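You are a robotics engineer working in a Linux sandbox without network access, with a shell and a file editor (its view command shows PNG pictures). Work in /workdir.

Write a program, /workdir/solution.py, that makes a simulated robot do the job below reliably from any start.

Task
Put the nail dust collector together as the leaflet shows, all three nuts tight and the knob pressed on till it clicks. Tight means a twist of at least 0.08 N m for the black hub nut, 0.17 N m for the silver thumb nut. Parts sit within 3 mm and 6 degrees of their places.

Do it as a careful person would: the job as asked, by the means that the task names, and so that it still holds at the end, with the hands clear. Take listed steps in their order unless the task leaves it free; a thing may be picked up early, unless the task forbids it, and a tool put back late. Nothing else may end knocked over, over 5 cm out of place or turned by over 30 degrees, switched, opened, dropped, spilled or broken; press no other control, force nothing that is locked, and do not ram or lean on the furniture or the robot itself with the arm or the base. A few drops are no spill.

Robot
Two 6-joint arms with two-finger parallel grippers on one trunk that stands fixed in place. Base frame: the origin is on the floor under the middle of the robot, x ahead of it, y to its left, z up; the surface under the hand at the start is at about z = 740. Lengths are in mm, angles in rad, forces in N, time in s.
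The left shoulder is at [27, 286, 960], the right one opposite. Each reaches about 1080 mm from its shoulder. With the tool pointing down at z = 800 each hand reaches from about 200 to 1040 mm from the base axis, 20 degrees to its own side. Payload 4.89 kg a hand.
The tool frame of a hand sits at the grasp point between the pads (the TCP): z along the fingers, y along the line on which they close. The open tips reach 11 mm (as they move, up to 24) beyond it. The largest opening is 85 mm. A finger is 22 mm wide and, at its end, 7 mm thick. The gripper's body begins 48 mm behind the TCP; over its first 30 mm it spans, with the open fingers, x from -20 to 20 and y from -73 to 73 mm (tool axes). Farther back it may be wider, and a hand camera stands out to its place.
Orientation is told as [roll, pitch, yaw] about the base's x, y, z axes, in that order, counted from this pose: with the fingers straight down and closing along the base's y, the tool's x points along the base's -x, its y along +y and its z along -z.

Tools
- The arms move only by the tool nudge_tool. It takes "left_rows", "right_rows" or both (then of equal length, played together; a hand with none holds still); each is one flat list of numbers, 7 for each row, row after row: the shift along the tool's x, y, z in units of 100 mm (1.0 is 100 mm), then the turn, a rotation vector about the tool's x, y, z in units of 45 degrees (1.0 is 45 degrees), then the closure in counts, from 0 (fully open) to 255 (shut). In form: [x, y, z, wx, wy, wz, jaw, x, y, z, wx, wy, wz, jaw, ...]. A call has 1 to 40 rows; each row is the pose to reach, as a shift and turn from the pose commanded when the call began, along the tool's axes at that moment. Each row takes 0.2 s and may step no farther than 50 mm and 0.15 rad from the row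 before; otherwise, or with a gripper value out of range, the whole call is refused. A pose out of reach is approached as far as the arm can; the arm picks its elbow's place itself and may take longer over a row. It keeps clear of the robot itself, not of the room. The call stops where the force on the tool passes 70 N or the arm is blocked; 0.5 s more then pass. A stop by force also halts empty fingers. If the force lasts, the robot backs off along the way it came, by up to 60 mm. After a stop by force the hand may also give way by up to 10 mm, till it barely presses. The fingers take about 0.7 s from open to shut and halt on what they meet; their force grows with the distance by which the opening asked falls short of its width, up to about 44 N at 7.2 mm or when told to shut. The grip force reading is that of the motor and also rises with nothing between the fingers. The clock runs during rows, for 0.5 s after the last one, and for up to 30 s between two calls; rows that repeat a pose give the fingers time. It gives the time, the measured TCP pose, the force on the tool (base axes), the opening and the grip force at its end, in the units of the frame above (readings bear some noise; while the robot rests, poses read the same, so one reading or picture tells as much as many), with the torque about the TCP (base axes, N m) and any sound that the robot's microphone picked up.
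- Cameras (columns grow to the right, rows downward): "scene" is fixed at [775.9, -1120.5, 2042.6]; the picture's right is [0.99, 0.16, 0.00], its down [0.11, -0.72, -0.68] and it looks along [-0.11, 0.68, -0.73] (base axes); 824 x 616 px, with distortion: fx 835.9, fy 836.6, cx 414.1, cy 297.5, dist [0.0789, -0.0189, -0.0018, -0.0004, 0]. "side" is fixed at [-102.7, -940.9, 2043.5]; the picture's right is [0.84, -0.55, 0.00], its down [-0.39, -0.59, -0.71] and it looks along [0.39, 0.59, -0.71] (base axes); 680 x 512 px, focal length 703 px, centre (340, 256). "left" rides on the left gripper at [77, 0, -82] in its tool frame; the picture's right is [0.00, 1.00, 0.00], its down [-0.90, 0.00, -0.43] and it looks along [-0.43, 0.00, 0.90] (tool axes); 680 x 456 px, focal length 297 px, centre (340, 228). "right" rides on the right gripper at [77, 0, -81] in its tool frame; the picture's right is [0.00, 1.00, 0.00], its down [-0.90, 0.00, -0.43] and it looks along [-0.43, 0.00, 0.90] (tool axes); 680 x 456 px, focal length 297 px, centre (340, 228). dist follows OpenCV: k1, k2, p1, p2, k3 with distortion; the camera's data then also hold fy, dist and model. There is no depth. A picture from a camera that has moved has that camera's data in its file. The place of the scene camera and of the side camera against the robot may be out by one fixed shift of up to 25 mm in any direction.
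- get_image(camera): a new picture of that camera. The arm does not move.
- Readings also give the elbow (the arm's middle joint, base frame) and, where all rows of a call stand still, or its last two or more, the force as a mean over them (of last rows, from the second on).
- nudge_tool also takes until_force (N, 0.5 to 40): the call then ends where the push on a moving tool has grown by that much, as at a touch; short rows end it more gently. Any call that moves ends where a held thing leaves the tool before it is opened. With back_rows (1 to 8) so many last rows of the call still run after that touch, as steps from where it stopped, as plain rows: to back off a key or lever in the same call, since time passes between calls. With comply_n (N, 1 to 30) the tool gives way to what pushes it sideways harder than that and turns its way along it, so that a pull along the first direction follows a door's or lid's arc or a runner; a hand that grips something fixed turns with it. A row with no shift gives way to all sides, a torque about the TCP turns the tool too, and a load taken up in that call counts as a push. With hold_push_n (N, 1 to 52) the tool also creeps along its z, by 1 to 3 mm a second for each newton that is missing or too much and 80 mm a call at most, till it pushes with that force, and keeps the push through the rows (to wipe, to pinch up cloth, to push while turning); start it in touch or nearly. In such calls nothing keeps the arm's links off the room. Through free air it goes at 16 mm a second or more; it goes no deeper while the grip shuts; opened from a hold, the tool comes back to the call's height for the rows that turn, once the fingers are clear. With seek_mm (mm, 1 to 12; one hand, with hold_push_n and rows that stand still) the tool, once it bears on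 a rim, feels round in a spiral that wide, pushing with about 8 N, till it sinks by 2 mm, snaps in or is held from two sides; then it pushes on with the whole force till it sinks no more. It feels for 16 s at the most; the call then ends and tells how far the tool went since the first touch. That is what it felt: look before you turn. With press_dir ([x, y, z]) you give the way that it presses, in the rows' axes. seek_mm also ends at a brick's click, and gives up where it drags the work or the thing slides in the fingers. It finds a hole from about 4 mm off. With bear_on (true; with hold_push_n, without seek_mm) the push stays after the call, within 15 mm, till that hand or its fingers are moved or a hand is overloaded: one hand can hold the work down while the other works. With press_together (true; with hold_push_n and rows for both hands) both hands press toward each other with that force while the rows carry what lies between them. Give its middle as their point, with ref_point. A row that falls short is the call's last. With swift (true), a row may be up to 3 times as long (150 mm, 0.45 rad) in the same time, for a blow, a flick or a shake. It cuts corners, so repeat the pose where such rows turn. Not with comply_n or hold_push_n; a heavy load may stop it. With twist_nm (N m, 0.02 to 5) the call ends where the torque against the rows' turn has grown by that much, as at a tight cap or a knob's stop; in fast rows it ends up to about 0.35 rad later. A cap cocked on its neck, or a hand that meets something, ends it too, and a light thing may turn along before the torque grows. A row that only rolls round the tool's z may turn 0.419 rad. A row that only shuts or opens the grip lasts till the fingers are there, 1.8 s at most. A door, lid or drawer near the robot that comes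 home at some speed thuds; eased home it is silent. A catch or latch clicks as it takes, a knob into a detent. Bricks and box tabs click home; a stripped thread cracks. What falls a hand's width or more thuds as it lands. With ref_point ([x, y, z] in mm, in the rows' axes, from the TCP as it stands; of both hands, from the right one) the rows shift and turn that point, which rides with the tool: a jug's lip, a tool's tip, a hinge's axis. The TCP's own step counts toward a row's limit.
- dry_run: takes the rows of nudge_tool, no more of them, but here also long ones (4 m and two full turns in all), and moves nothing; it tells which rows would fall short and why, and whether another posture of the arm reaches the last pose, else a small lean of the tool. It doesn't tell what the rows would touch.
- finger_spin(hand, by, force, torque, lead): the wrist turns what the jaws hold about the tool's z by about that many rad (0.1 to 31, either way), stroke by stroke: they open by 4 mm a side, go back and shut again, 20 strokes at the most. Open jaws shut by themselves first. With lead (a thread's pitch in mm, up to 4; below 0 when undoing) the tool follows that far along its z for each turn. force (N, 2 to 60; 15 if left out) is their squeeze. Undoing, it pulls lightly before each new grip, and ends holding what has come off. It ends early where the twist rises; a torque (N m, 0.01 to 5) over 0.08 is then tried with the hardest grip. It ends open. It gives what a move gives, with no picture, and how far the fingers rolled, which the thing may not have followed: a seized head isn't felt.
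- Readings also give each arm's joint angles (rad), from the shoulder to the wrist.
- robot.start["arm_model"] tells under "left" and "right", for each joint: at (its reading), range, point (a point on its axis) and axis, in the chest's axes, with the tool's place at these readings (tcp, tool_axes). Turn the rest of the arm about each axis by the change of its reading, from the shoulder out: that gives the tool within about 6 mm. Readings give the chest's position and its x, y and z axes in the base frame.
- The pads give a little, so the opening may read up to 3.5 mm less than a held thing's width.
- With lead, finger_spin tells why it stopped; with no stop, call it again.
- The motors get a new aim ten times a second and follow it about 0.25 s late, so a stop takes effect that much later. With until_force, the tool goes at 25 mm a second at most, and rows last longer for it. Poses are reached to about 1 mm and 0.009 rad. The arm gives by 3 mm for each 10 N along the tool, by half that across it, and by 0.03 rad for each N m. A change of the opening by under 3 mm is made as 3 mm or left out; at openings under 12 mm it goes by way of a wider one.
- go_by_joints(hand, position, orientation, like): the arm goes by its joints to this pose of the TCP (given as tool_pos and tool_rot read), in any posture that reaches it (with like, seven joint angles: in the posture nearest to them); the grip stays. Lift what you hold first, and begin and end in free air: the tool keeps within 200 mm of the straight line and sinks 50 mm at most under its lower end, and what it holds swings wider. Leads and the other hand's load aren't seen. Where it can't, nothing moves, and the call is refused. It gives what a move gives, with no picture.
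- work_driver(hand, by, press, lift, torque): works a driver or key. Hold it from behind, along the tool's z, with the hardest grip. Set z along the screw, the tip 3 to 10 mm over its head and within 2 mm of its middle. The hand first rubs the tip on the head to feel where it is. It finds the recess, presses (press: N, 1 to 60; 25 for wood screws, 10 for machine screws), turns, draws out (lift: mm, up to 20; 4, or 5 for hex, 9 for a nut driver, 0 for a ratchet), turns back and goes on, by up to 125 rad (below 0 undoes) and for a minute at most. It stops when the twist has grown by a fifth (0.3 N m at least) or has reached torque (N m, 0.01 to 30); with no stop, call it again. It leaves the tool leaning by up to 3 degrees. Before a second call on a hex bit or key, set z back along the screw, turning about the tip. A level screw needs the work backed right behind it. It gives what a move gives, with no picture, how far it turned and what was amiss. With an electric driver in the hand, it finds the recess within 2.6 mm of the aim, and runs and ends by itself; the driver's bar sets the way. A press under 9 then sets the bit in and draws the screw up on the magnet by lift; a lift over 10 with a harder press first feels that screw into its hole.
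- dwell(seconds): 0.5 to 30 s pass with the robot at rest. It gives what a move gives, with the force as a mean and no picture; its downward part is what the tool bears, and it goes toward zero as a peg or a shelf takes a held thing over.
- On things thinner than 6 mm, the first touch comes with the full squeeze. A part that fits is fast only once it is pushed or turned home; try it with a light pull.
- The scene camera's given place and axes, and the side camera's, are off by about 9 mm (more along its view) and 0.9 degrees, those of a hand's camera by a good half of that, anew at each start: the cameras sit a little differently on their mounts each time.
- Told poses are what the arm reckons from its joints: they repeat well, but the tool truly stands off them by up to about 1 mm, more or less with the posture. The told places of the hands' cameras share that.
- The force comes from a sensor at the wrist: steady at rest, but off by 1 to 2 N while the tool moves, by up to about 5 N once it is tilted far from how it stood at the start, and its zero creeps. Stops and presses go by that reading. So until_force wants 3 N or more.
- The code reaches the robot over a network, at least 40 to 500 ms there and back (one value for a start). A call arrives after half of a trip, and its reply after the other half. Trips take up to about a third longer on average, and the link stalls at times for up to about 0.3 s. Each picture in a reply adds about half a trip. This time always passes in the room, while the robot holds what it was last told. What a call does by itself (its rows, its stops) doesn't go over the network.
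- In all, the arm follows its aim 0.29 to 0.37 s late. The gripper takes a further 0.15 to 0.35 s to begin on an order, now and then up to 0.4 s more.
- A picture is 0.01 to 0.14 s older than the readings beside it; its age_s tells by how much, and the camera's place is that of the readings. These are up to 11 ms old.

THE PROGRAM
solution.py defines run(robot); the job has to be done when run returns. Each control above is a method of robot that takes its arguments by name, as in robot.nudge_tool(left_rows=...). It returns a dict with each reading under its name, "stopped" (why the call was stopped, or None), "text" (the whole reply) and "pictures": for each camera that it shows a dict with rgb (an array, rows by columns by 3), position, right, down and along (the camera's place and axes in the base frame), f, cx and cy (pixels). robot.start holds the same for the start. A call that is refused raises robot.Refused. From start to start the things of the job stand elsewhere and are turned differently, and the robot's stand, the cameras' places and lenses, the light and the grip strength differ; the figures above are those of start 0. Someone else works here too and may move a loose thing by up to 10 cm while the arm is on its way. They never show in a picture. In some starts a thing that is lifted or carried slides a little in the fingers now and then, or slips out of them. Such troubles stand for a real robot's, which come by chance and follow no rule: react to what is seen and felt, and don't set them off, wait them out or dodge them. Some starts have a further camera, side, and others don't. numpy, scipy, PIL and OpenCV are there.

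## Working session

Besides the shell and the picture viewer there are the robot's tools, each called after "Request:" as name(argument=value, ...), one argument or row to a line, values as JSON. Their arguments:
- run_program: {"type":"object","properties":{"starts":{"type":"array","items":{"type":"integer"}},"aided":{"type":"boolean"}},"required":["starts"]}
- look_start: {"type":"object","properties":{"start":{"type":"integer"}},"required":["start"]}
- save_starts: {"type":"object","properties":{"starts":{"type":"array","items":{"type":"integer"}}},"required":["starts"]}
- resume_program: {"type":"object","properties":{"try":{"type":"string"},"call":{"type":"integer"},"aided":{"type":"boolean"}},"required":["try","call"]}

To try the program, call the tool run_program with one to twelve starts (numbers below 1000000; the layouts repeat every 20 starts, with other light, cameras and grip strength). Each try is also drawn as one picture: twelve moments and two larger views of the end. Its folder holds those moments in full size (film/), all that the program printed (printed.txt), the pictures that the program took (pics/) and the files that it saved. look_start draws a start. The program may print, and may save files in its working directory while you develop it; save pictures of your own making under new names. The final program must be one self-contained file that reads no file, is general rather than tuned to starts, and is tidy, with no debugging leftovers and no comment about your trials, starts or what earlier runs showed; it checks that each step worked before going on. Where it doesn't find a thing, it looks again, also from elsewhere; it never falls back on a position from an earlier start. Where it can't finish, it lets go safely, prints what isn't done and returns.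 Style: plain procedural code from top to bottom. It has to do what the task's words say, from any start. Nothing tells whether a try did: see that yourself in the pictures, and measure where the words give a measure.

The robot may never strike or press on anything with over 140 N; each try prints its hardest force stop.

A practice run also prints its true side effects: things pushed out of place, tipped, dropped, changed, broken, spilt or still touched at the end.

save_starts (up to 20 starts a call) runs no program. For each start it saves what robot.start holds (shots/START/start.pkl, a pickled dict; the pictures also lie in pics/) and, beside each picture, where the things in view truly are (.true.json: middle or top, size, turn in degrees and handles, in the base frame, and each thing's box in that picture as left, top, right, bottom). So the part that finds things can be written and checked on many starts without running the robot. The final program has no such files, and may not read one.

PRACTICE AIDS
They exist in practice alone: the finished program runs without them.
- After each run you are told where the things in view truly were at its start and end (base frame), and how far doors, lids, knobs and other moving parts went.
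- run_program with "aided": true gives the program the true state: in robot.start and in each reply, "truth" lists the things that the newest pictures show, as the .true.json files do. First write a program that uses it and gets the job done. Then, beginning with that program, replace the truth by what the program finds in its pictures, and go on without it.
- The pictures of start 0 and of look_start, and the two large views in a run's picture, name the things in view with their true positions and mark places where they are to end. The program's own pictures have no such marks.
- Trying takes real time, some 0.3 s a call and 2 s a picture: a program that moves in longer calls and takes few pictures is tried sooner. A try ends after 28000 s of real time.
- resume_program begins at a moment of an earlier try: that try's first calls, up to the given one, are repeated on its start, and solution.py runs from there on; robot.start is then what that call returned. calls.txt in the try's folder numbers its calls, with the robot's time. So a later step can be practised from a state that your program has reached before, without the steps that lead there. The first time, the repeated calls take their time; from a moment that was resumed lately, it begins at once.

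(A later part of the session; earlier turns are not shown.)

View /workdir/dev/m1.png

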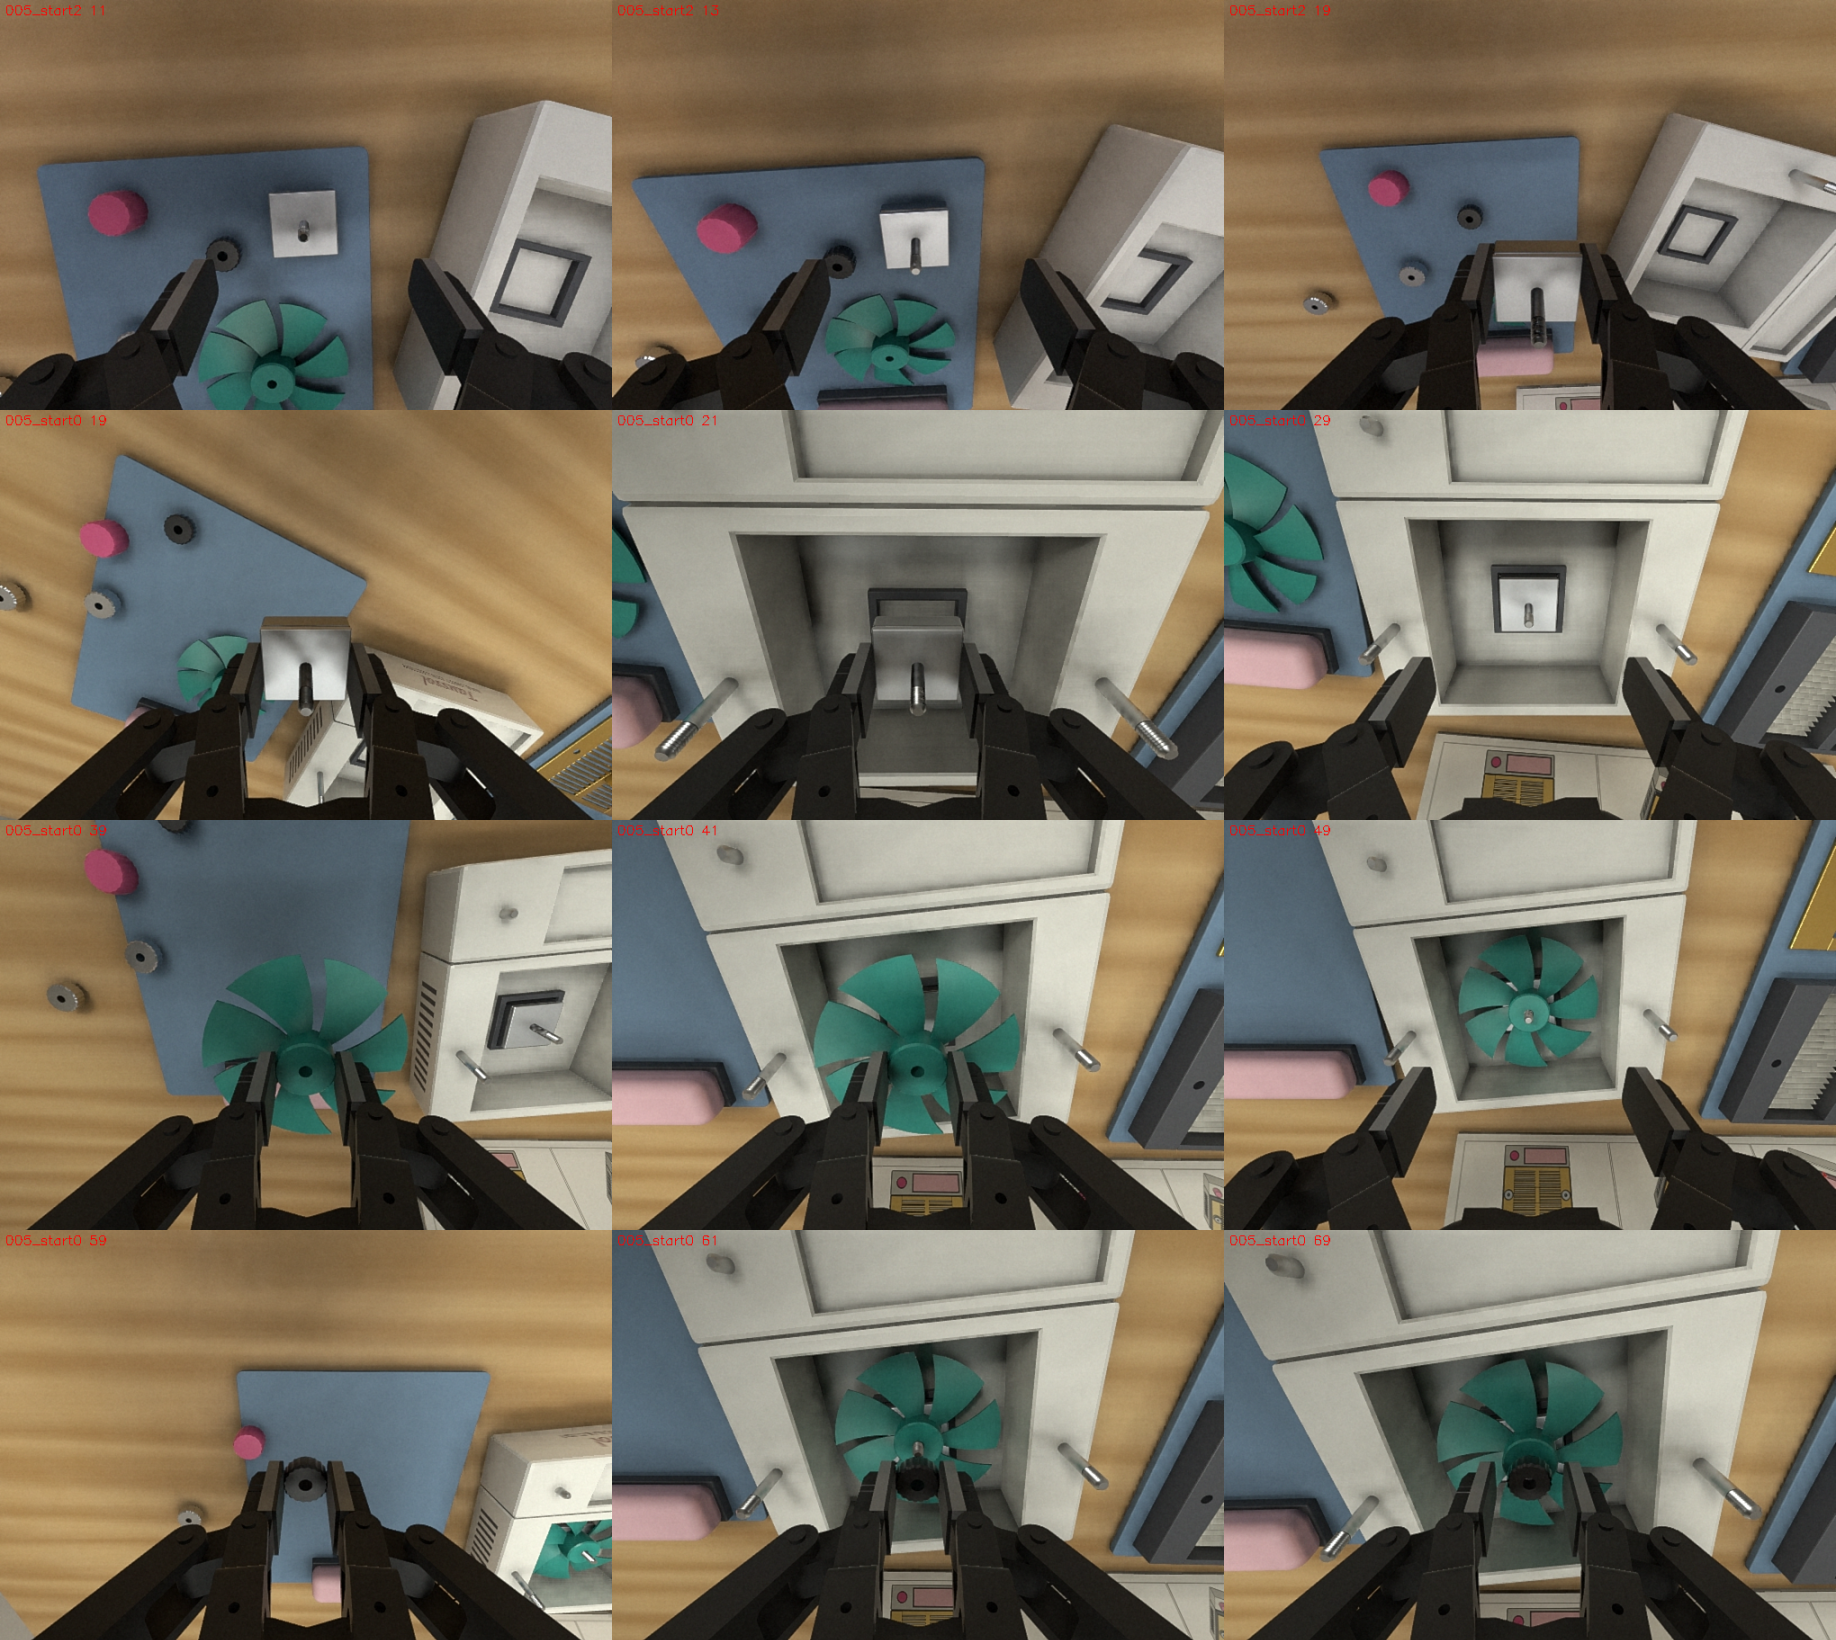

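```bash
cd /workdir && ls -la . dev runs && cat dev/a_core.py
```

```text
.:
total 56
drwxr-xr-x  7 agent agent  4096 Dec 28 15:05 .
drwxr-xr-x 22 root  root   4096 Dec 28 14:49 ..
drwxr-xr-x  2 agent agent  4096 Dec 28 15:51 dev
drwxr-xr-x  2 agent agent  4096 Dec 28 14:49 pics
drwxr-xr-x  7 agent agent  4096 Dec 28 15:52 runs
drwxr-xr-x 42 agent agent  4096 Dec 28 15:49 shots
-rw-r--r--  1 agent agent 25482 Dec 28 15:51 solution.py
drwxr-xr-x  3 agent agent  4096 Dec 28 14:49 start0

dev:
total 16852
drwxr-xr-x 2 agent agent    4096 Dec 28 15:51 .
drwxr-xr-x 7 agent agent    4096 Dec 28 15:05 ..
-rw-r--r-- 1 agent agent     982 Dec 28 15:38 G.pkl
-rw-r--r-- 1 agent agent   18218 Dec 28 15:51 a_core.py
-rw-r--r-- 1 agent agent     960 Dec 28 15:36 ba.py
-rw-r--r-- 1 agent agent    2410 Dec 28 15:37 ba2.py
-rw-r--r-- 1 agent agent     837 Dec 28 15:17 chk.py
-rw-r--r-- 1 agent agent    5533 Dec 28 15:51 exp1.py
-rw-r--r-- 1 agent agent    1003 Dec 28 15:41 fing.py
-rw-r--r-- 1 agent agent    5907 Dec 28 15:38 geo.py
-rw-r--r-- 1 agent agent    4661 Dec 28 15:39 geo2.py
-rw-r--r-- 1 agent agent    1425 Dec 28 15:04 lib0.py
-rw-r--r-- 1 agent agent 4010410 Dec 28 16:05 m1.png
-rw-r--r-- 1 agent agent 1694447 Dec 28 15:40 m2.png
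-rw-r--r-- 1 agent agent 2912260 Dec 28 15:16 m3.png
-rw-r--r-- 1 agent agent     856 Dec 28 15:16 mont.py
-rw-r--r-- 1 agent agent     922 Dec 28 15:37 o1.py
-rw-r--r-- 1 agent agent 4203232 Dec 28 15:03 sc0.png
-rw-r--r-- 1 agent agent 4324753 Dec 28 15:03 sc10.png
-rw-r--r-- 1 agent agent     772 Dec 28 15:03 summ.py
-rw-r--r-- 1 agent agent     240 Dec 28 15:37 x0.npy
-rw-r--r-- 1 agent agent    1731 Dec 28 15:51 z_log.py

runs:
total 28
drwxr-xr-x 7 agent agent 4096 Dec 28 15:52 .
drwxr-xr-x 7 agent agent 4096 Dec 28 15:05 ..
drwxr-xr-x 4 agent agent 4096 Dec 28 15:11 002_start0
drwxr-xr-x 4 agent agent 4096 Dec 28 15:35 003_start0
drwxr-xr-x 4 agent agent 4096 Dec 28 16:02 005_start0
drwxr-xr-x 4 agent agent 4096 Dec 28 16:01 005_start2
drwxr-xr-x 4 agent agent 4096 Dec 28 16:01 005_start3
"""Puts the nail dust collector together in the order of its leaflet.

Poses are 4 x 4 matrices in the base frame (mm).  A part's frame has its origin in the middle
of its underside; the housing's lies under the middle of the fan well, x along the two studs.
"""
from types import SimpleNamespace as Record

import cv2
import numpy as np
from scipy.spatial.transform import Rotation

UP = np.array([0.0, 0.0, 1.0])
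TOOL_DOWN = np.diag([-1.0, 1.0, -1.0])
CAMERA_AXES = np.array([[0.0, -0.90283, -0.43], [1.0, 0.0, 0.0], [0.0, -0.43, 0.90283]])
CAMERA_PLACE = np.array([77.05, 0.0, -81.7])
OPEN = 86.0
SHUT = 0.0

job = Record()
arms = {}


class Trouble(Exception):
    """A step that could not be done."""


# ---------------------------------------------------------------- poses

def pose(place=(0, 0, 0), axes=None):
    result = np.eye(4)
    result[:3, 3] = place
    if axes is not None:
        result[:3, :3] = axes
    return result


def turn(vector):
    return Rotation.from_rotvec(vector).as_matrix()


def turn_of(axes):
    return Rotation.from_matrix(axes[:3, :3]).as_rotvec()


def flat(place, yaw=0.0):
    return pose(place, turn(UP * yaw))


def inverse(frame):
    return pose(-frame[:3, 3] @ frame[:3, :3], frame[:3, :3].T)


def apply(frame, points):
    return np.asarray(points, float) @ frame[:3, :3].T + frame[:3, 3]


def shifted(frame, by):
    return pose(frame[:3, 3] + by, frame[:3, :3])


def at_height(frame, z):
    return shifted(frame, UP * (z - frame[2, 3]))


def wrap(angle, period=2 * np.pi):
    return (angle + period / 2) % period - period / 2


def yaw_of(frame):
    """Heading of a part or of a tool, taken from its y axis."""
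    return np.arctan2(-frame[0, 1], frame[1, 1])


def tilt_of(frame):
    return np.arccos(min(1.0, frame[2, 2]))


def tool_axes(yaw, pitch=0.0):
    return turn(UP * yaw) @ turn([0, pitch, 0]) @ TOOL_DOWN


def leaning(axis):
    """The smallest turn that takes straight up to this axis."""
    side = np.cross(UP, axis)
    size = np.linalg.norm(side)
    return turn((side / size if size > 1e-9 else np.array([1.0, 0, 0])) * np.arctan2(size, axis[2]))


# ---------------------------------------------------------------- the arms

def send(control, **arguments):
    """Makes a call and keeps its readings."""
    job.reply = getattr(job.robot, control)(**arguments)
    return job.reply


def reading(hand, name):
    return np.array(job.reply[f"{hand}_{name}"], float)


def told_pose(hand):
    return pose(reading(hand, "tool_pos"), Rotation.from_euler("xyz", reading(hand, "tool_rot")).as_matrix() @ TOOL_DOWN)


def tool_pose(hand):
    """The tool's pose, in the frame that this hand's camera measures in."""
    return shifted(told_pose(hand), arms[hand].bias)


def counts(gap):
    return float(np.clip(round((86.5 - gap) / 0.34), 0, 255)) if gap < OPEN else 0.0


def tip_depth(gap):
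    """How far the finger tips reach beyond the TCP at this opening."""
    return np.sqrt(57.15 ** 2 - (gap / 2 - 5.8) ** 2) - 33.5


def between(start, goal, share):
    """A pose on the way; the heading never passes through the wrist's stop at half a turn."""
    yaw0, yaw1 = yaw_of(start), yaw_of(goal)
    rest0, rest1 = turn(-UP * yaw0) @ start[:3, :3], turn(-UP * yaw1) @ goal[:3, :3]
    axes = turn(UP * (yaw0 + share * (yaw1 - yaw0))) @ turn(share * turn_of(rest1 @ rest0.T)) @ rest0
    return pose(start[:3, 3] + share * (goal[:3, 3] - start[:3, 3]), axes)


def leg(start, goal, step, angle_step):
    middle = between(start, goal, 0.5)
    angle = sum(np.linalg.norm(turn_of(inverse(a) @ b)) for a, b in ((start, middle), (middle, goal)))
    count = int(max(1, np.ceil(np.linalg.norm(goal[:3, 3] - start[:3, 3]) / step), np.ceil(angle / angle_step)))
    return [between(start, goal, (i + 1) / count) for i in range(count)]


def play(hand, poses, **options):
    """Runs poses as rows, in as many calls as they need.  Tells why it stopped, if it did."""
    arm = arms[hand]
    while poses:
        rows, start = [], inverse(arm.aim)
        while poses and len(rows) < 40 * 7 and (not rows or np.linalg.norm(rows[-4:-1]) < 3.2):
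            arm.aim, poses = poses[0], poses[1:]
            step = start @ arm.aim
            rows += [*(step[:3, 3] / 100), *(turn_of(step) / (np.pi / 4)), counts(arm.gap)]
        reply = send("nudge_tool", **{f"{hand}_rows": [round(float(x), 6) for x in rows]}, **options)
        if reply["stopped"] or "hold_push_n" in options:
            arm.aim = tool_pose(hand)
            return reply["stopped"]
    return None


def move(hand, *goals, gap=None, step=45.0, rest=0, **options):
    """Takes the tool through these poses."""
    arm = arms[hand]
    if gap is not None:
        arm.gap = gap
    poses = [arm.aim]
    for goal in goals:
        poses += leg(poses[-1], goal, step, 0.135)
    return play(hand, poses[1:] + poses[-1:] * rest, **options)


def set_gap(hand, gap):
    move(hand, arms[hand].aim, gap=gap)
    return float(reading(hand, "finger_gap"))


# ---------------------------------------------------------------- pictures

def make_view(hand, shot, gap):
    left, _, right = np.linalg.svd(np.array([shot["right"], shot["down"], shot["along"]], float).T)
    rgb = np.asarray(shot["rgb"], np.float32)
    smooth = cv2.GaussianBlur(rgb, (0, 0), 0.7)
    view = Record(hand=hand, told=pose(shot["position"], left @ right), rgb=smooth, gap=gap, focal=shot["f"],
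                  centre=np.array([shot["cx"], shot["cy"]]) - 0.5, field=None)
    view.covered = cover(view, [apply(view_tool(view), hull) for hull in gripper_hulls(gap)])
    return view


def look(hand):
    shot = job.robot.get_image(camera=hand)["pictures"][hand]
    return make_view(hand, shot, float(reading(hand, "finger_gap")))


def view_camera(view):
    return view.told @ arms[view.hand].mount


def view_tool(view):
    return view.told @ inverse(pose(arms[view.hand].camera_place, CAMERA_AXES))


def project(view, points):
    local = apply(inverse(view_camera(view)), points)
    return local[..., :2] / np.maximum(local[..., 2:], 1.0) * view.focal + view.centre


def box_corners(x0, x1, y0, y1, z0, z1):
    return np.array([(x, y, z) for x in (x0, x1) for y in (y0, y1) for z in (z0, z1)], float)


def gripper_hulls(gap):
    """Convex pieces of the gripper in the tool frame."""
    half, tip = gap / 2, tip_depth(gap)
    finger = [box_corners(-11, 11, half, half + 7.5, tip - 38, tip),
              box_corners(-8, 8, half, half + 14, tip - 45, tip - 6),
              np.vstack([box_corners(-15, 15, half - 1, half + 33, tip - 56, tip - 40), box_corners(-20, 20, 5, 66, -75, -62)])]
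    return finger + [hull * [1, -1, 1] for hull in finger] + [box_corners(-20, 20, -35, 35, -75, -48)]


def cover(view, hulls, margin=3):
    """The part of the picture that these convex bodies hide."""
    mask = np.zeros(view.rgb.shape[:2], np.uint8)
    for hull in hulls:
        outline = np.clip(project(view, hull), -5000, 5000).astype(np.int32)
        cv2.fillConvexPoly(mask, cv2.convexHull(outline), 1)
    return cv2.dilate(mask, np.ones((2 * margin + 1,) * 2, np.uint8)) > 0


def in_sight(view, pixels, covered=None):
    covered = view.covered if covered is None else covered
    limit = np.array(covered.shape[::-1]) - 4
    inside = ((pixels > 3) & (pixels < limit)).all(-1)
    index = np.clip(pixels + 0.5, 0, limit).astype(int)
    return inside & ~covered[index[..., 1], index[..., 0]]


def sample(image, pixels):
    pixels = pixels.astype(np.float32)
    return cv2.remap(image, pixels[..., 0], pixels[..., 1], cv2.INTER_LINEAR, borderMode=cv2.BORDER_REPLICATE)


# ---------------------------------------------------------------- edge models
# An edge sample is a point, a tangent (anticlockwise from above) and a shade:
# 1 where the inside is the brighter side, -1 where it is the darker, 0 where that varies.

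def line(a, b, spacing, shade=0, trim=2.0):
    a, b = np.array(a, float), np.array(b, float)
    length = np.linalg.norm(b - a)
    along = np.linspace(trim, length - trim, max(2, int(length / spacing)))[:, None]
    return np.c_[a + along * (b - a) / length, np.tile([*((b - a) / length), shade], (len(along), 1))]


def rectangle(x0, x1, y0, y1, z, spacing, shade=0, trim=3.0):
    corners = [(x0, y0, z), (x1, y0, z), (x1, y1, z), (x0, y1, z)]
    return np.vstack([line(corners[i - 1], corners[i], spacing, shade, trim) for i in range(4)])


def square(half, z, spacing, shade=0):
    return rectangle(-half, half, -half, half, z, spacing, shade)


def circle(radius, z, count, shade=0, x=0.0, y=0.0):
    angle = np.arange(count) * 2 * np.pi / count
    zero = np.zeros(count)
    return np.c_[x + radius * np.cos(angle), y + radius * np.sin(angle), zero + z, -np.sin(angle), np.cos(angle), zero, zero + shade]


def flanks(radius, z0, z1, eye, spacing, shade=0, x=0.0, y=0.0):
    """The two lines at which an upright cylinder turns away from the eye."""
    bearing = np.arctan2(eye[1] - y, eye[0] - x)
    distance = np.hypot(eye[0] - x, eye[1] - y)
    if distance < 1.5 * radius:
        return np.zeros((0, 7))
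    spread = np.arccos(radius / distance)
    a, b = [(x + radius * np.cos(t), y + radius * np.sin(t)) for t in (bearing + spread, bearing - spread)]
    return np.vstack([line((*a, z0), (*a, z1), spacing, shade, 1.0), line((*b, z1), (*b, z0), spacing, shade, 1.0)])


def faces_eye(edges, eye):
    towards = eye - edges[:, :3]
    return towards[:, 0] * edges[:, 4] - towards[:, 1] * edges[:, 3] > 0


def near(edges, eye):
    return edges[faces_eye(edges, eye)]


def far(edges, eye):
    return edges[~faces_eye(edges, eye)]


def unhidden(edges, eye, boxes):
    """Drops the samples that lie behind one of the boxes."""
    ray = eye - edges[:, :3]
    ray[np.abs(ray) < 1e-9] = 1e-9
    keep = np.ones(len(edges), bool)
    for box in boxes:
        low, high = (np.array(box[0::2]) + 0.5 - edges[:, :3]) / ray, (np.array(box[1::2]) - 0.5 - edges[:, :3]) / ray
        keep &= np.maximum(low, high).min(1) < np.maximum(np.minimum(low, high).max(1), 0)
    return edges[keep]


def behind_disc(edges, eye, radius, z):
    share = (z - edges[:, 2]) / (eye[2] - edges[:, 2])
    crossing = edges[:, :2] + share[:, None] * (eye[:2] - edges[:, :2])
    return (share > 1e-6) & (share < 1) & (np.hypot(*crossing.T) < radius)


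RIM = 53.0
OUTLINE = (-94.3, 94.3, -125.5, 71.1)
WELL = 60.5
WELL_FLOOR = 8.0
RECESS = (-85.3, 36.8, -118.5, -77.1)
RECESS_FLOOR = 47.0
STUD_X = 78.7
STUD_TOP = 88.0
STEM = (66.5, -98.0)
STEM_TOP = 63.0
WALLS = [(OUTLINE[0], -WELL, -70, OUTLINE[3], 0, RIM), (WELL, OUTLINE[1], -70, OUTLINE[3], 0, RIM),
         (*OUTLINE[:2], WELL, OUTLINE[3], 0, RIM), (*OUTLINE[:2], RECESS[3], -WELL, 0, RIM)]


def housing_edges(eye):
    edges = [rectangle(*OUTLINE, RIM, 7, 1, 5), square(WELL, RIM, 7, -1), rectangle(*RECESS, RIM, 7, -1)]
    if "motor" not in job.fitted:
        edges += [far(square(26.2, 13, 4, -1), eye), near(square(26.2, 8.5, 4, -1), eye),
                  near(square(20.8, 13, 4, 1), eye), far(square(20.8, 8.3, 4, 1), eye)]
    for x in (-STUD_X, STUD_X):
        edges.append(flanks(3, RIM + 1, STUD_TOP - 12, eye, 3, -1, x))
    edges = unhidden(np.vstack(edges), eye, WALLS)
    return unhidden(edges, eye, [box for name in job.fitted for box in FITTED_BULK.get(name, [])])


FITTED_BULK = {"filter": [(-93, 93, -68, 68, 40, 74)], "grille": [(-93, 93, -68, 68, 40, 77)],
               "knob": [(52, 81, -112, -84, RIM, 73)], "pad": [(-86, 38, -119, -76, 40, 81)]}


def motor_edges(eye):
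    edges = np.vstack([square(19.85, 13.8, 2.5), near(square(20, 0.3, 4), eye), flanks(3, 15, 40, eye, 2)])
    return edges


def fan_edges(eye):
    return np.vstack([circle(14.5, 16, 36), circle(3.15, 16, 20, -1)])


def nut_edges(eye, radius, height, shade):
    """A knurled head with a hole, on a narrower collar."""
    top = circle(radius - 0.9, height, 40)
    lower, collar = circle(radius - 0.2, 4.2, 30, shade), circle(8.1, 0, 24, shade)
    sides = [flanks(radius - 0.2, 4, height - 1, eye, 1.5, shade)]
    if eye[2] > height:
        collar = near(collar, eye)
        rim = circle(radius - 0.3, height - 0.6, 40, shade)
        edges = [near(top, eye), far(rim, eye), circle(3.15, height, 20, -1), near(lower, eye),
                 collar[~behind_disc(collar, eye, radius + 0.3, 4.2)]]
    elif eye[2] < 0:
        edges = [near(top, eye), circle(3.15, 0, 20, -1), collar, lower[~behind_disc(lower, eye, 8.4, 0)]]
    else:
        edges = [near(top, eye), near(lower, eye), near(collar, eye)]
    return np.vstack(edges + sides)


def hub_nut_edges(eye):
    return nut_edges(eye, 11.0, 13.0, -1)


def thumb_nut_edges(eye):
    return nut_edges(eye, 12.4, 14.0, 0)


def knob_edges(eye):
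    top, bottom = circle(12.1, 17, 40), circle(13.1, 0.2, 40)
    rim = circle(12.8, 16.5, 40)
    if eye[2] > 17:
        return np.vstack([near(top, eye), far(rim, eye), near(bottom, eye), flanks(13.2, 0, 16, eye, 1.5)])
    return np.vstack([near(top, eye), bottom if eye[2] < 0 else near(bottom, eye), flanks(13.2, 0, 16, eye, 1.5)])


def filter_edges(eye):
    return np.vstack([far(rectangle(-92, 92, -67, 67, 20, 5, -1), eye), near(rectangle(-92, 92, -67, 67, 0, 7, -1), eye),
                      near(rectangle(-92, 92, -67, 67, 20, 7), eye),
                      rectangle(6, 64.7, -61, 61, 20, 6), rectangle(-64.7, -6, -61, 61, 20, 6),
                      circle(3.7, 20, 16, -1, -STUD_X), circle(3.7, 20, 16, -1, STUD_X)])


def grille_edges(eye):
    return np.vstack([rectangle(-92, 92, -67, 67, 2.5, 4), rectangle(-5, 5, -18, 18, 18, 3, 0, 1.5),
                      circle(3.7, 2.5, 16, 0, -STUD_X), circle(3.7, 2.5, 16, 0, STUD_X)])


PAD_ROUND = 8.0


def pad_edges(eye):
    """The black base, and the outline of the cushion, whose edges are rounded."""
    cushion = rectangle(-59.5 + PAD_ROUND, 59.5 - PAD_ROUND, -19.5 + PAD_ROUND, 19.5 - PAD_ROUND, 33 - PAD_ROUND, 3, 0, 1.0)
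    cushion = far(cushion, eye)
    normal = np.cross(cushion[:, 3:6], eye - cushion[:, :3])
    cushion[:, :3] += PAD_ROUND * normal / np.linalg.norm(normal, axis=1)[:, None]
    return np.vstack([cushion, near(rectangle(-59.5, 59.5, -19.5, 19.5, 0, 4, -1), eye)])


# ---------------------------------------------------------------- fitting models to pictures

def seen_edges(model, frame, view, hide=None):
    """The model's samples in sight: base-frame points, pixels, outward normals and shades."""
    edges = model(apply(inverse(frame), view_camera(view)[:3, 3]))
    points = apply(frame, edges[:, :3])
    pixels = project(view, points)
    tangent = project(view, apply(frame, edges[:, :3] + 0.1 * edges[:, 3:6])) - pixels
    normals = np.c_[-tangent[:, 1], tangent[:, 0]] / (np.linalg.norm(tangent, axis=1)[:, None] + 1e-12)
    keep = in_sight(view, pixels, None if hide is None else view.covered | hide)
    return points[keep], pixels[keep], normals[keep], edges[keep, 6]


def find_edges(view, pixels, normals, shades, span):
    """Offset along its normal, and contrast, of the best edge near each pixel."""
    offsets = np.arange(-span - 1, span + 1.01, 0.5)
    across = pixels[:, None] + offsets[None, :, None] * normals[:, None]
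    along = np.c_[normals[:, 1], -normals[:, 0]][:, None]
    profile = sum(sample(view.rgb, across + k * along) for k in (-1, 0, 1)) / 3
    change = profile[:, 2:] - profile[:, :-2]
    contrast = np.linalg.norm(change, axis=2) * (change.sum(2) * shades[:, None] <= 0)
    before, middle, after = contrast[:, :-2], contrast[:, 1:-1], contrast[:, 2:]
    merit = np.sqrt(middle) * ((middle >= before) & (middle > after)) * np.exp(-0.7 * (offsets[2:-2] / span) ** 2)
    pick = np.arange(len(pixels)), merit.argmax(1)
    fraction = 0.25 * (before[pick] - after[pick]) / np.minimum(before[pick] - 2 * middle[pick] + after[pick], -1e-6)
    return offsets[2:-2][pick[1]] + np.clip(fraction, -0.5, 0.5), middle[pick] * (merit[pick] > 0)


def fit(model, guess, views, loose, spans=(4, 3, 2, 1.5, 1.5), hide=None, mount=False):
    """Moves a model onto the edges in the views.

    loose: how far the guess may be out along x, y, z (mm) and about them (rad).  With mount, the
    camera's seat on its hand is solved for as well.  Gives the pose and the share of edges found.
    """
    arm = arms[views[0].hand]
    frame, support = guess.copy(), 0.0
    stiffness = 1 / np.r_[loose, [8.0] * 3, [0.02] * 3][:12 if mount else 6]
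    for span in spans:
        slopes, offsets, weights = [], [], []
        for view in views:
            points, pixels, normals, shades = seen_edges(model, frame, view, hide)
            if len(points) < 4:
                continue
            offset, contrast = find_edges(view, pixels, normals, shades, span)
            camera = view_camera(view)
            local = apply(inverse(camera), points)
            slope = np.c_[normals, -np.sum(normals * local[:, :2], 1) / local[:, 2]] * view.focal / local[:, 2:]
            outer = slope @ camera[:3, :3].T
            slopes.append(np.c_[outer, np.cross(points - frame[:3, 3], outer), -slope, np.cross(slope, local)][:, :len(stiffness)])
            offsets.append(offset)
            weights.append(np.clip((contrast - 2.5) / 8, 0, 1))
        if sum(map(len, offsets)) < 12:
            return guess.copy(), 0.0
        slopes, offsets, weights = np.vstack(slopes), np.concatenate(offsets), np.concatenate(weights)
        drift = np.r_[frame[:3, 3] - guess[:3, 3], turn_of(frame[:3, :3] @ guess[:3, :3].T), arm.mount[:3, 3], turn_of(arm.mount)]
        change = np.zeros(len(stiffness))
        for scale in (span / 2, span / 3, span / 4, span / 4):
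            robust = weights / (1 + ((offsets - slopes @ change) / scale) ** 2)
            change = np.linalg.solve(slopes.T @ (slopes * robust[:, None]) + np.diag(stiffness ** 2),
                                     slopes.T @ (robust * offsets) - stiffness ** 2 * drift[:len(stiffness)])
        frame = pose(frame[:3, 3] + change[:3], turn(change[3:6]) @ frame[:3, :3])
        if mount:
            arm.mount = arm.mount @ pose(change[6:9], turn(change[9:]))
        support = float(np.mean((np.abs(offsets - slopes @ change) < 0.9) * np.minimum(1, 3 * weights)))
    return frame, support
```

```bash
cd /workdir && cat dev/z_log.py dev/exp1.py dev/mont.py dev/summ.py
```

```text
# ---- dev logging
import pickle, time, os, traceback
np.set_printoptions(precision=2, suppress=True, linewidth=220)
DEV = Record(n=0, views=0, log=[], t0=time.time())
def show(T):
    return f"{T[:3,3]} yaw {np.degrees(yaw_of(T)):.1f} tilt {np.degrees(np.arccos(min(1,abs(T[2,2])))):.1f}"
_send = send
def send(control, **arguments):
    r = _send(control, **arguments); DEV.n += 1
    hands = [h for h in ('left', 'right') if h + '_rows' in arguments or arguments.get('hand') == h] or [getattr(DEV, 'hand', 'right')]
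    DEV.hand = h = hands[-1]
    opts = {k: (v if not k.endswith('_rows') else f'{len(v)//7}r') for k, v in arguments.items()}
    known = ('clock', 'left_', 'right_', 'left joints', 'right joints', 'chest ')
    extra = [l for l in r['text'].split('\n') if not l.startswith(known)]
    T = tool_pose(h); e = T[:3, 3] - arms[h].aim[:3, 3]; w = turn_of(T[:3, :3] @ arms[h].aim[:3, :3].T) * 1000
    print(f"  #{DEV.n} t{r['clock']} {control[:5]} {opts} p{T[:3,3]} e{e} w{np.round(w).astype(int)} F{r[h+'_ft_force']} M{r[h+'_wrist_torque']} g{r[h+'_finger_gap']}/{r[h+'_finger_force']}", *extra, flush=True)
    DEV.log.append((DEV.n, control, arguments, {k: v for k, v in r.items() if k not in ('pictures',)}))
    return r
_make_view = make_view
def make_view(hand, shot, gap):
    v = _make_view(hand, shot, gap); DEV.n += 1; v.n = DEV.n
    ok, jpg = cv2.imencode('.png', np.asarray(shot['rgb'])[:, :, ::-1])
    pickle.dump(dict(hand=hand, shot=dict(shot, rgb=jpg), gap=gap, arms={h: dict(vars(a)) for h, a in arms.items()}, fitted=list(job.fitted), truth=getattr(DEV, 'truth', None)), open(f'v{DEV.n:03d}.pkl', 'wb'))
    print(f"  #{DEV.n} look {hand} tool {show(view_tool(v))}", flush=True)
    return v

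def truth(name, k=0):
    t = [x for x in DEV.things if x['name'] == name][k]
    return flat([*t['centre'][:2], t['foot_top_z'][0]], np.radians(t['yaw']))
def aimed(target, distance, yaw, pitch):
    axes = tool_axes(yaw, pitch)
    return pose(np.array(target) - axes @ (CAMERA_AXES[:, 2] * distance + CAMERA_PLACE), axes)
FLAT = (5, 5, 3, 1e-3, 1e-3, .1)
def calibrate(hand, guess):
    arm = arms[hand]; views = []; A = []; b = []
    mid = apply(guess, [0, -27, 50])
    s = 1 if hand == 'right' else -1
    for yaw, pitch, d in [(0, -0.3, 220), (-1.2*s, 0.1, 210), (0.3*s, 0.4, 190), (1.7*s, 0.1, 210)]:
        move(hand, aimed(mid, d, yaw, pitch), rest=1); v = look(hand); views.append(v)
        T = told_pose(hand); A.append(np.c_[T[:3, :3], np.eye(3)]); b.append(v.told[:3, 3] - T[:3, 3] - T[:3, :3] @ CAMERA_PLACE)
    x = np.linalg.lstsq(np.vstack(A + [np.diag([.05] * 3 + [.3] * 3)]), np.concatenate(b + [np.zeros(6)]), rcond=None)[0]
    arm.camera_place = CAMERA_PLACE + x[:3]; arm.bias = x[3:]; arm.aim = shifted(arm.aim, arm.bias)
    H, s = fit(housing_edges, guess, views, FLAT, (14, 12, 10, 8, 6, 4, 3, 2, 1.5, 1.5), mount=True)
    print('calib', hand, x, show(H), s, arm.mount[:3, 3], turn_of(arm.mount) * 1000)
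    arm.housing = H
def pick(hand, model, guess, height, width, depth, yaw, opening, squeeze=SHUT):
    top = apply(guess, [0, 0, height])
    move(hand, at_height(arms[hand].aim, max(arms[hand].aim[2, 3], 870)), at_height(aimed(top, 160, yaw, 0.3), 870), aimed(top, 160, yaw, 0.3), gap=OPEN); v1 = look(hand)
    move(hand, pose(top + UP * 55, tool_axes(yaw))); v2 = look(hand)
    T, s = fit(model, guess, [v1, v2], FLAT, (6, 4, 3, 2, 1.5, 1.5)); print('PART', show(T), s)
    if model in (motor_edges, filter_edges, grille_edges, pad_edges): yaw = yaw + wrap(yaw_of(T) - yaw, np.pi / 2)
    G = pose(apply(T, [0, 0, height - depth + tip_depth(width)]), tool_axes(yaw))
    move(hand, shifted(G, UP * 25), gap=opening)
    move(hand, G, step=12, rest=1)
    g = set_gap(hand, squeeze); held = inverse(tool_pose(hand)) @ T
    move(hand, shifted(arms[hand].aim, UP * 15), step=8)
    move(hand, at_height(arms[hand].aim, 880)); v = look(hand)
    P, s = fit(model, view_tool(v) @ held, [v], (1, 1, 1, .03, .03, .03)); h2 = inverse(view_tool(v)) @ P
    print('HELD', held[:3, 3], '->', h2[:3, 3], turn_of(h2[:3, :3] @ held[:3, :3].T) * 1000, s)
    return held, h2
def place(hand, model, held, local, travel, period, hold_yaw=None, push=10):
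    arm = arms[hand]
    T = arm.housing @ pose(local); G = T @ inverse(held)
    d = wrap(yaw_of(G) - (yaw_of(arm.aim) if hold_yaw is None else hold_yaw), period) if period else 0
    want = (yaw_of(arm.aim) if hold_yaw is None else hold_yaw) + d
    T = T @ flat([0, 0, 0], want - yaw_of(G)); G = T @ inverse(held)
    move(hand, at_height(G, 890), shifted(G, UP * (travel + 15)), rest=1); v = look(hand)
    H, s = fit(housing_edges, arm.housing, [v], (3, 3, .2, 1e-3, 1e-3, .05)); print('HOUSING', show(H), s)
    move(hand, shifted(G, UP * (travel + 3)), rest=1); v = look(hand)
    err = (G[:3, 3] - view_tool(v)[:3, 3]) * [1, 1, 0]; print('err', err)
    G = shifted(G, err)
    stop = move(hand, shifted(G, -UP * 1.5), step=2, until_force=5)
    left = tool_pose(hand)[2, 3] - G[2, 3]; print('LEFT', left, stop); look(hand)
    if left > 2 or push > 10:
        move(hand, arm.aim, rest=2, hold_push_n=push, seek_mm=4)
        left = tool_pose(hand)[2, 3] - G[2, 3]; print('LEFT', left); look(hand)
    return T
def release(hand, gap, model, T):
    arms[hand].aim = tool_pose(hand)
    set_gap(hand, gap); move(hand, shifted(arms[hand].aim, UP * 20), step=10); move(hand, shifted(arms[hand].aim, UP * 50), gap=OPEN, rest=2); v = look(hand)
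    P, s = fit(model, T, [v], (2, 2, 2, .03, .03, .03)); print('SEATED', show(inverse(arms[hand].housing) @ P), s)
    H, s = fit(housing_edges, arms[hand].housing, [v], (3, 3, .2, 1e-3, 1e-3, .05)); print('HOUSING', show(H), s)
def run(robot):
    job.robot = robot; job.reply = robot.start; job.fitted = []; DEV.things = robot.start['truth']
    print('can read workdir', os.path.exists('/workdir/dev/G.pkl'), os.getcwd(), os.cpu_count())
    for h in ('left', 'right'):
        arms[h] = Record(bias=np.zeros(3), gap=OPEN, mount=np.eye(4), camera_place=CAMERA_PLACE); arms[h].aim = tool_pose(h)
    try:
        move('left', pose([480, 420, 1000], tool_axes(0)))
        h = 'right'; arm = arms[h]
        calibrate(h, truth('collector housing') @ pose([0, 27.2, 0]))
        g = truth('fan motor'); held, h2 = pick(h, motor_edges, g, 14, 40, 8, wrap(yaw_of(g), np.pi / 2), 52)
        T = place(h, motor_edges, held, [0, 0, 8], 6, np.pi / 2); job.fitted.append('motor'); release(h, 48, motor_edges, T)
        held, h2 = pick(h, fan_edges, truth('fan wheel'), 16, 30, 5, 0, 40)
        T = place(h, fan_edges, held, [0, 0, 22], 27, 0); job.fitted.append('fan'); release(h, 38, fan_edges, T)
        held, h2 = pick(h, hub_nut_edges, truth('black hub nut'), 13, 22, 8, 0, 34)
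        T = place(h, hub_nut_edges, held, [0, 0, 46], 3, 0, push=10.1)
        r = send('finger_spin', hand=h, by=12.6, lead=1.0, torque=0.11); print(r['text'])
        arm.aim = tool_pose(h); arm.gap = float(reading(h, 'finger_gap')); v = look(h)
        P, s = fit(hub_nut_edges, T, [v], (.3, .3, 3, .03, .03, .03), (8, 6, 4, 3, 2, 1.5)); print('NUT', show(inverse(arm.housing) @ P), s)
    except Exception:
        traceback.print_exc()
    pickle.dump(DEV.log, open('log.pkl', 'wb')); print('real', time.time() - DEV.t0)
import cv2,sys,numpy as np
def mont(files,out,cols=2,scale=1.0,rot=False,crop=None):
    ims=[]
    for f in files:
        im=cv2.imread(f) if isinstance(f,str) else f
        if crop: im=im[crop[1]:crop[3],crop[0]:crop[2]]
        if rot: im=im[::-1,::-1]
        im=cv2.resize(im,None,fx=scale,fy=scale,interpolation=cv2.INTER_CUBIC if scale>1 else cv2.INTER_AREA)
        if isinstance(f,str): cv2.putText(im,f.split('/')[-1],(5,16),0,0.5,(0,0,255),1)
        ims.append(im)
    H=max(i.shape[0] for i in ims); W=max(i.shape[1] for i in ims)
    ims=[cv2.copyMakeBorder(i,0,H-i.shape[0],0,W-i.shape[1],0) for i in ims]
    while len(ims)%cols: ims.append(ims[0]*0)
    cv2.imwrite(out,np.vstack([np.hstack(ims[i:i+cols]) for i in range(0,len(ims),cols)]))
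if __name__=='__main__':
    mont(sys.argv[4:],sys.argv[1],int(sys.argv[2]),float(sys.argv[3]))
import json,glob,pickle,numpy as np
for s in range(20):
    things={}
    for c in ['scene','left','right','side']:
        try: t=json.load(open(f'shots/{s}/pics/000_{c}.true.json'))['things']
        except Exception as e: print('no',c); continue
        for x in t:
            if 'size' in x: things[(x['name'],tuple(x['centre']))]=x
            elif s in(4,): print('   ??',c,x)
    st=pickle.load(open(f'shots/{s}/start.pkl','rb'))
    print('START',s,st['left_tool_pos'],st['right_tool_pos'])
    print('   '+'; '.join(f"{x['name'].split()[-1] if 'nut' not in x['name'] else x['name'].split()[1]} {int(x['centre'][0])},{int(x['centre'][1])},{int(x['foot_top_z'][0])} {int(x['yaw'])}{' TILT'+str(x['tilt']) if x['tilt'] else ''}" for k,x in sorted(things.items())))
```

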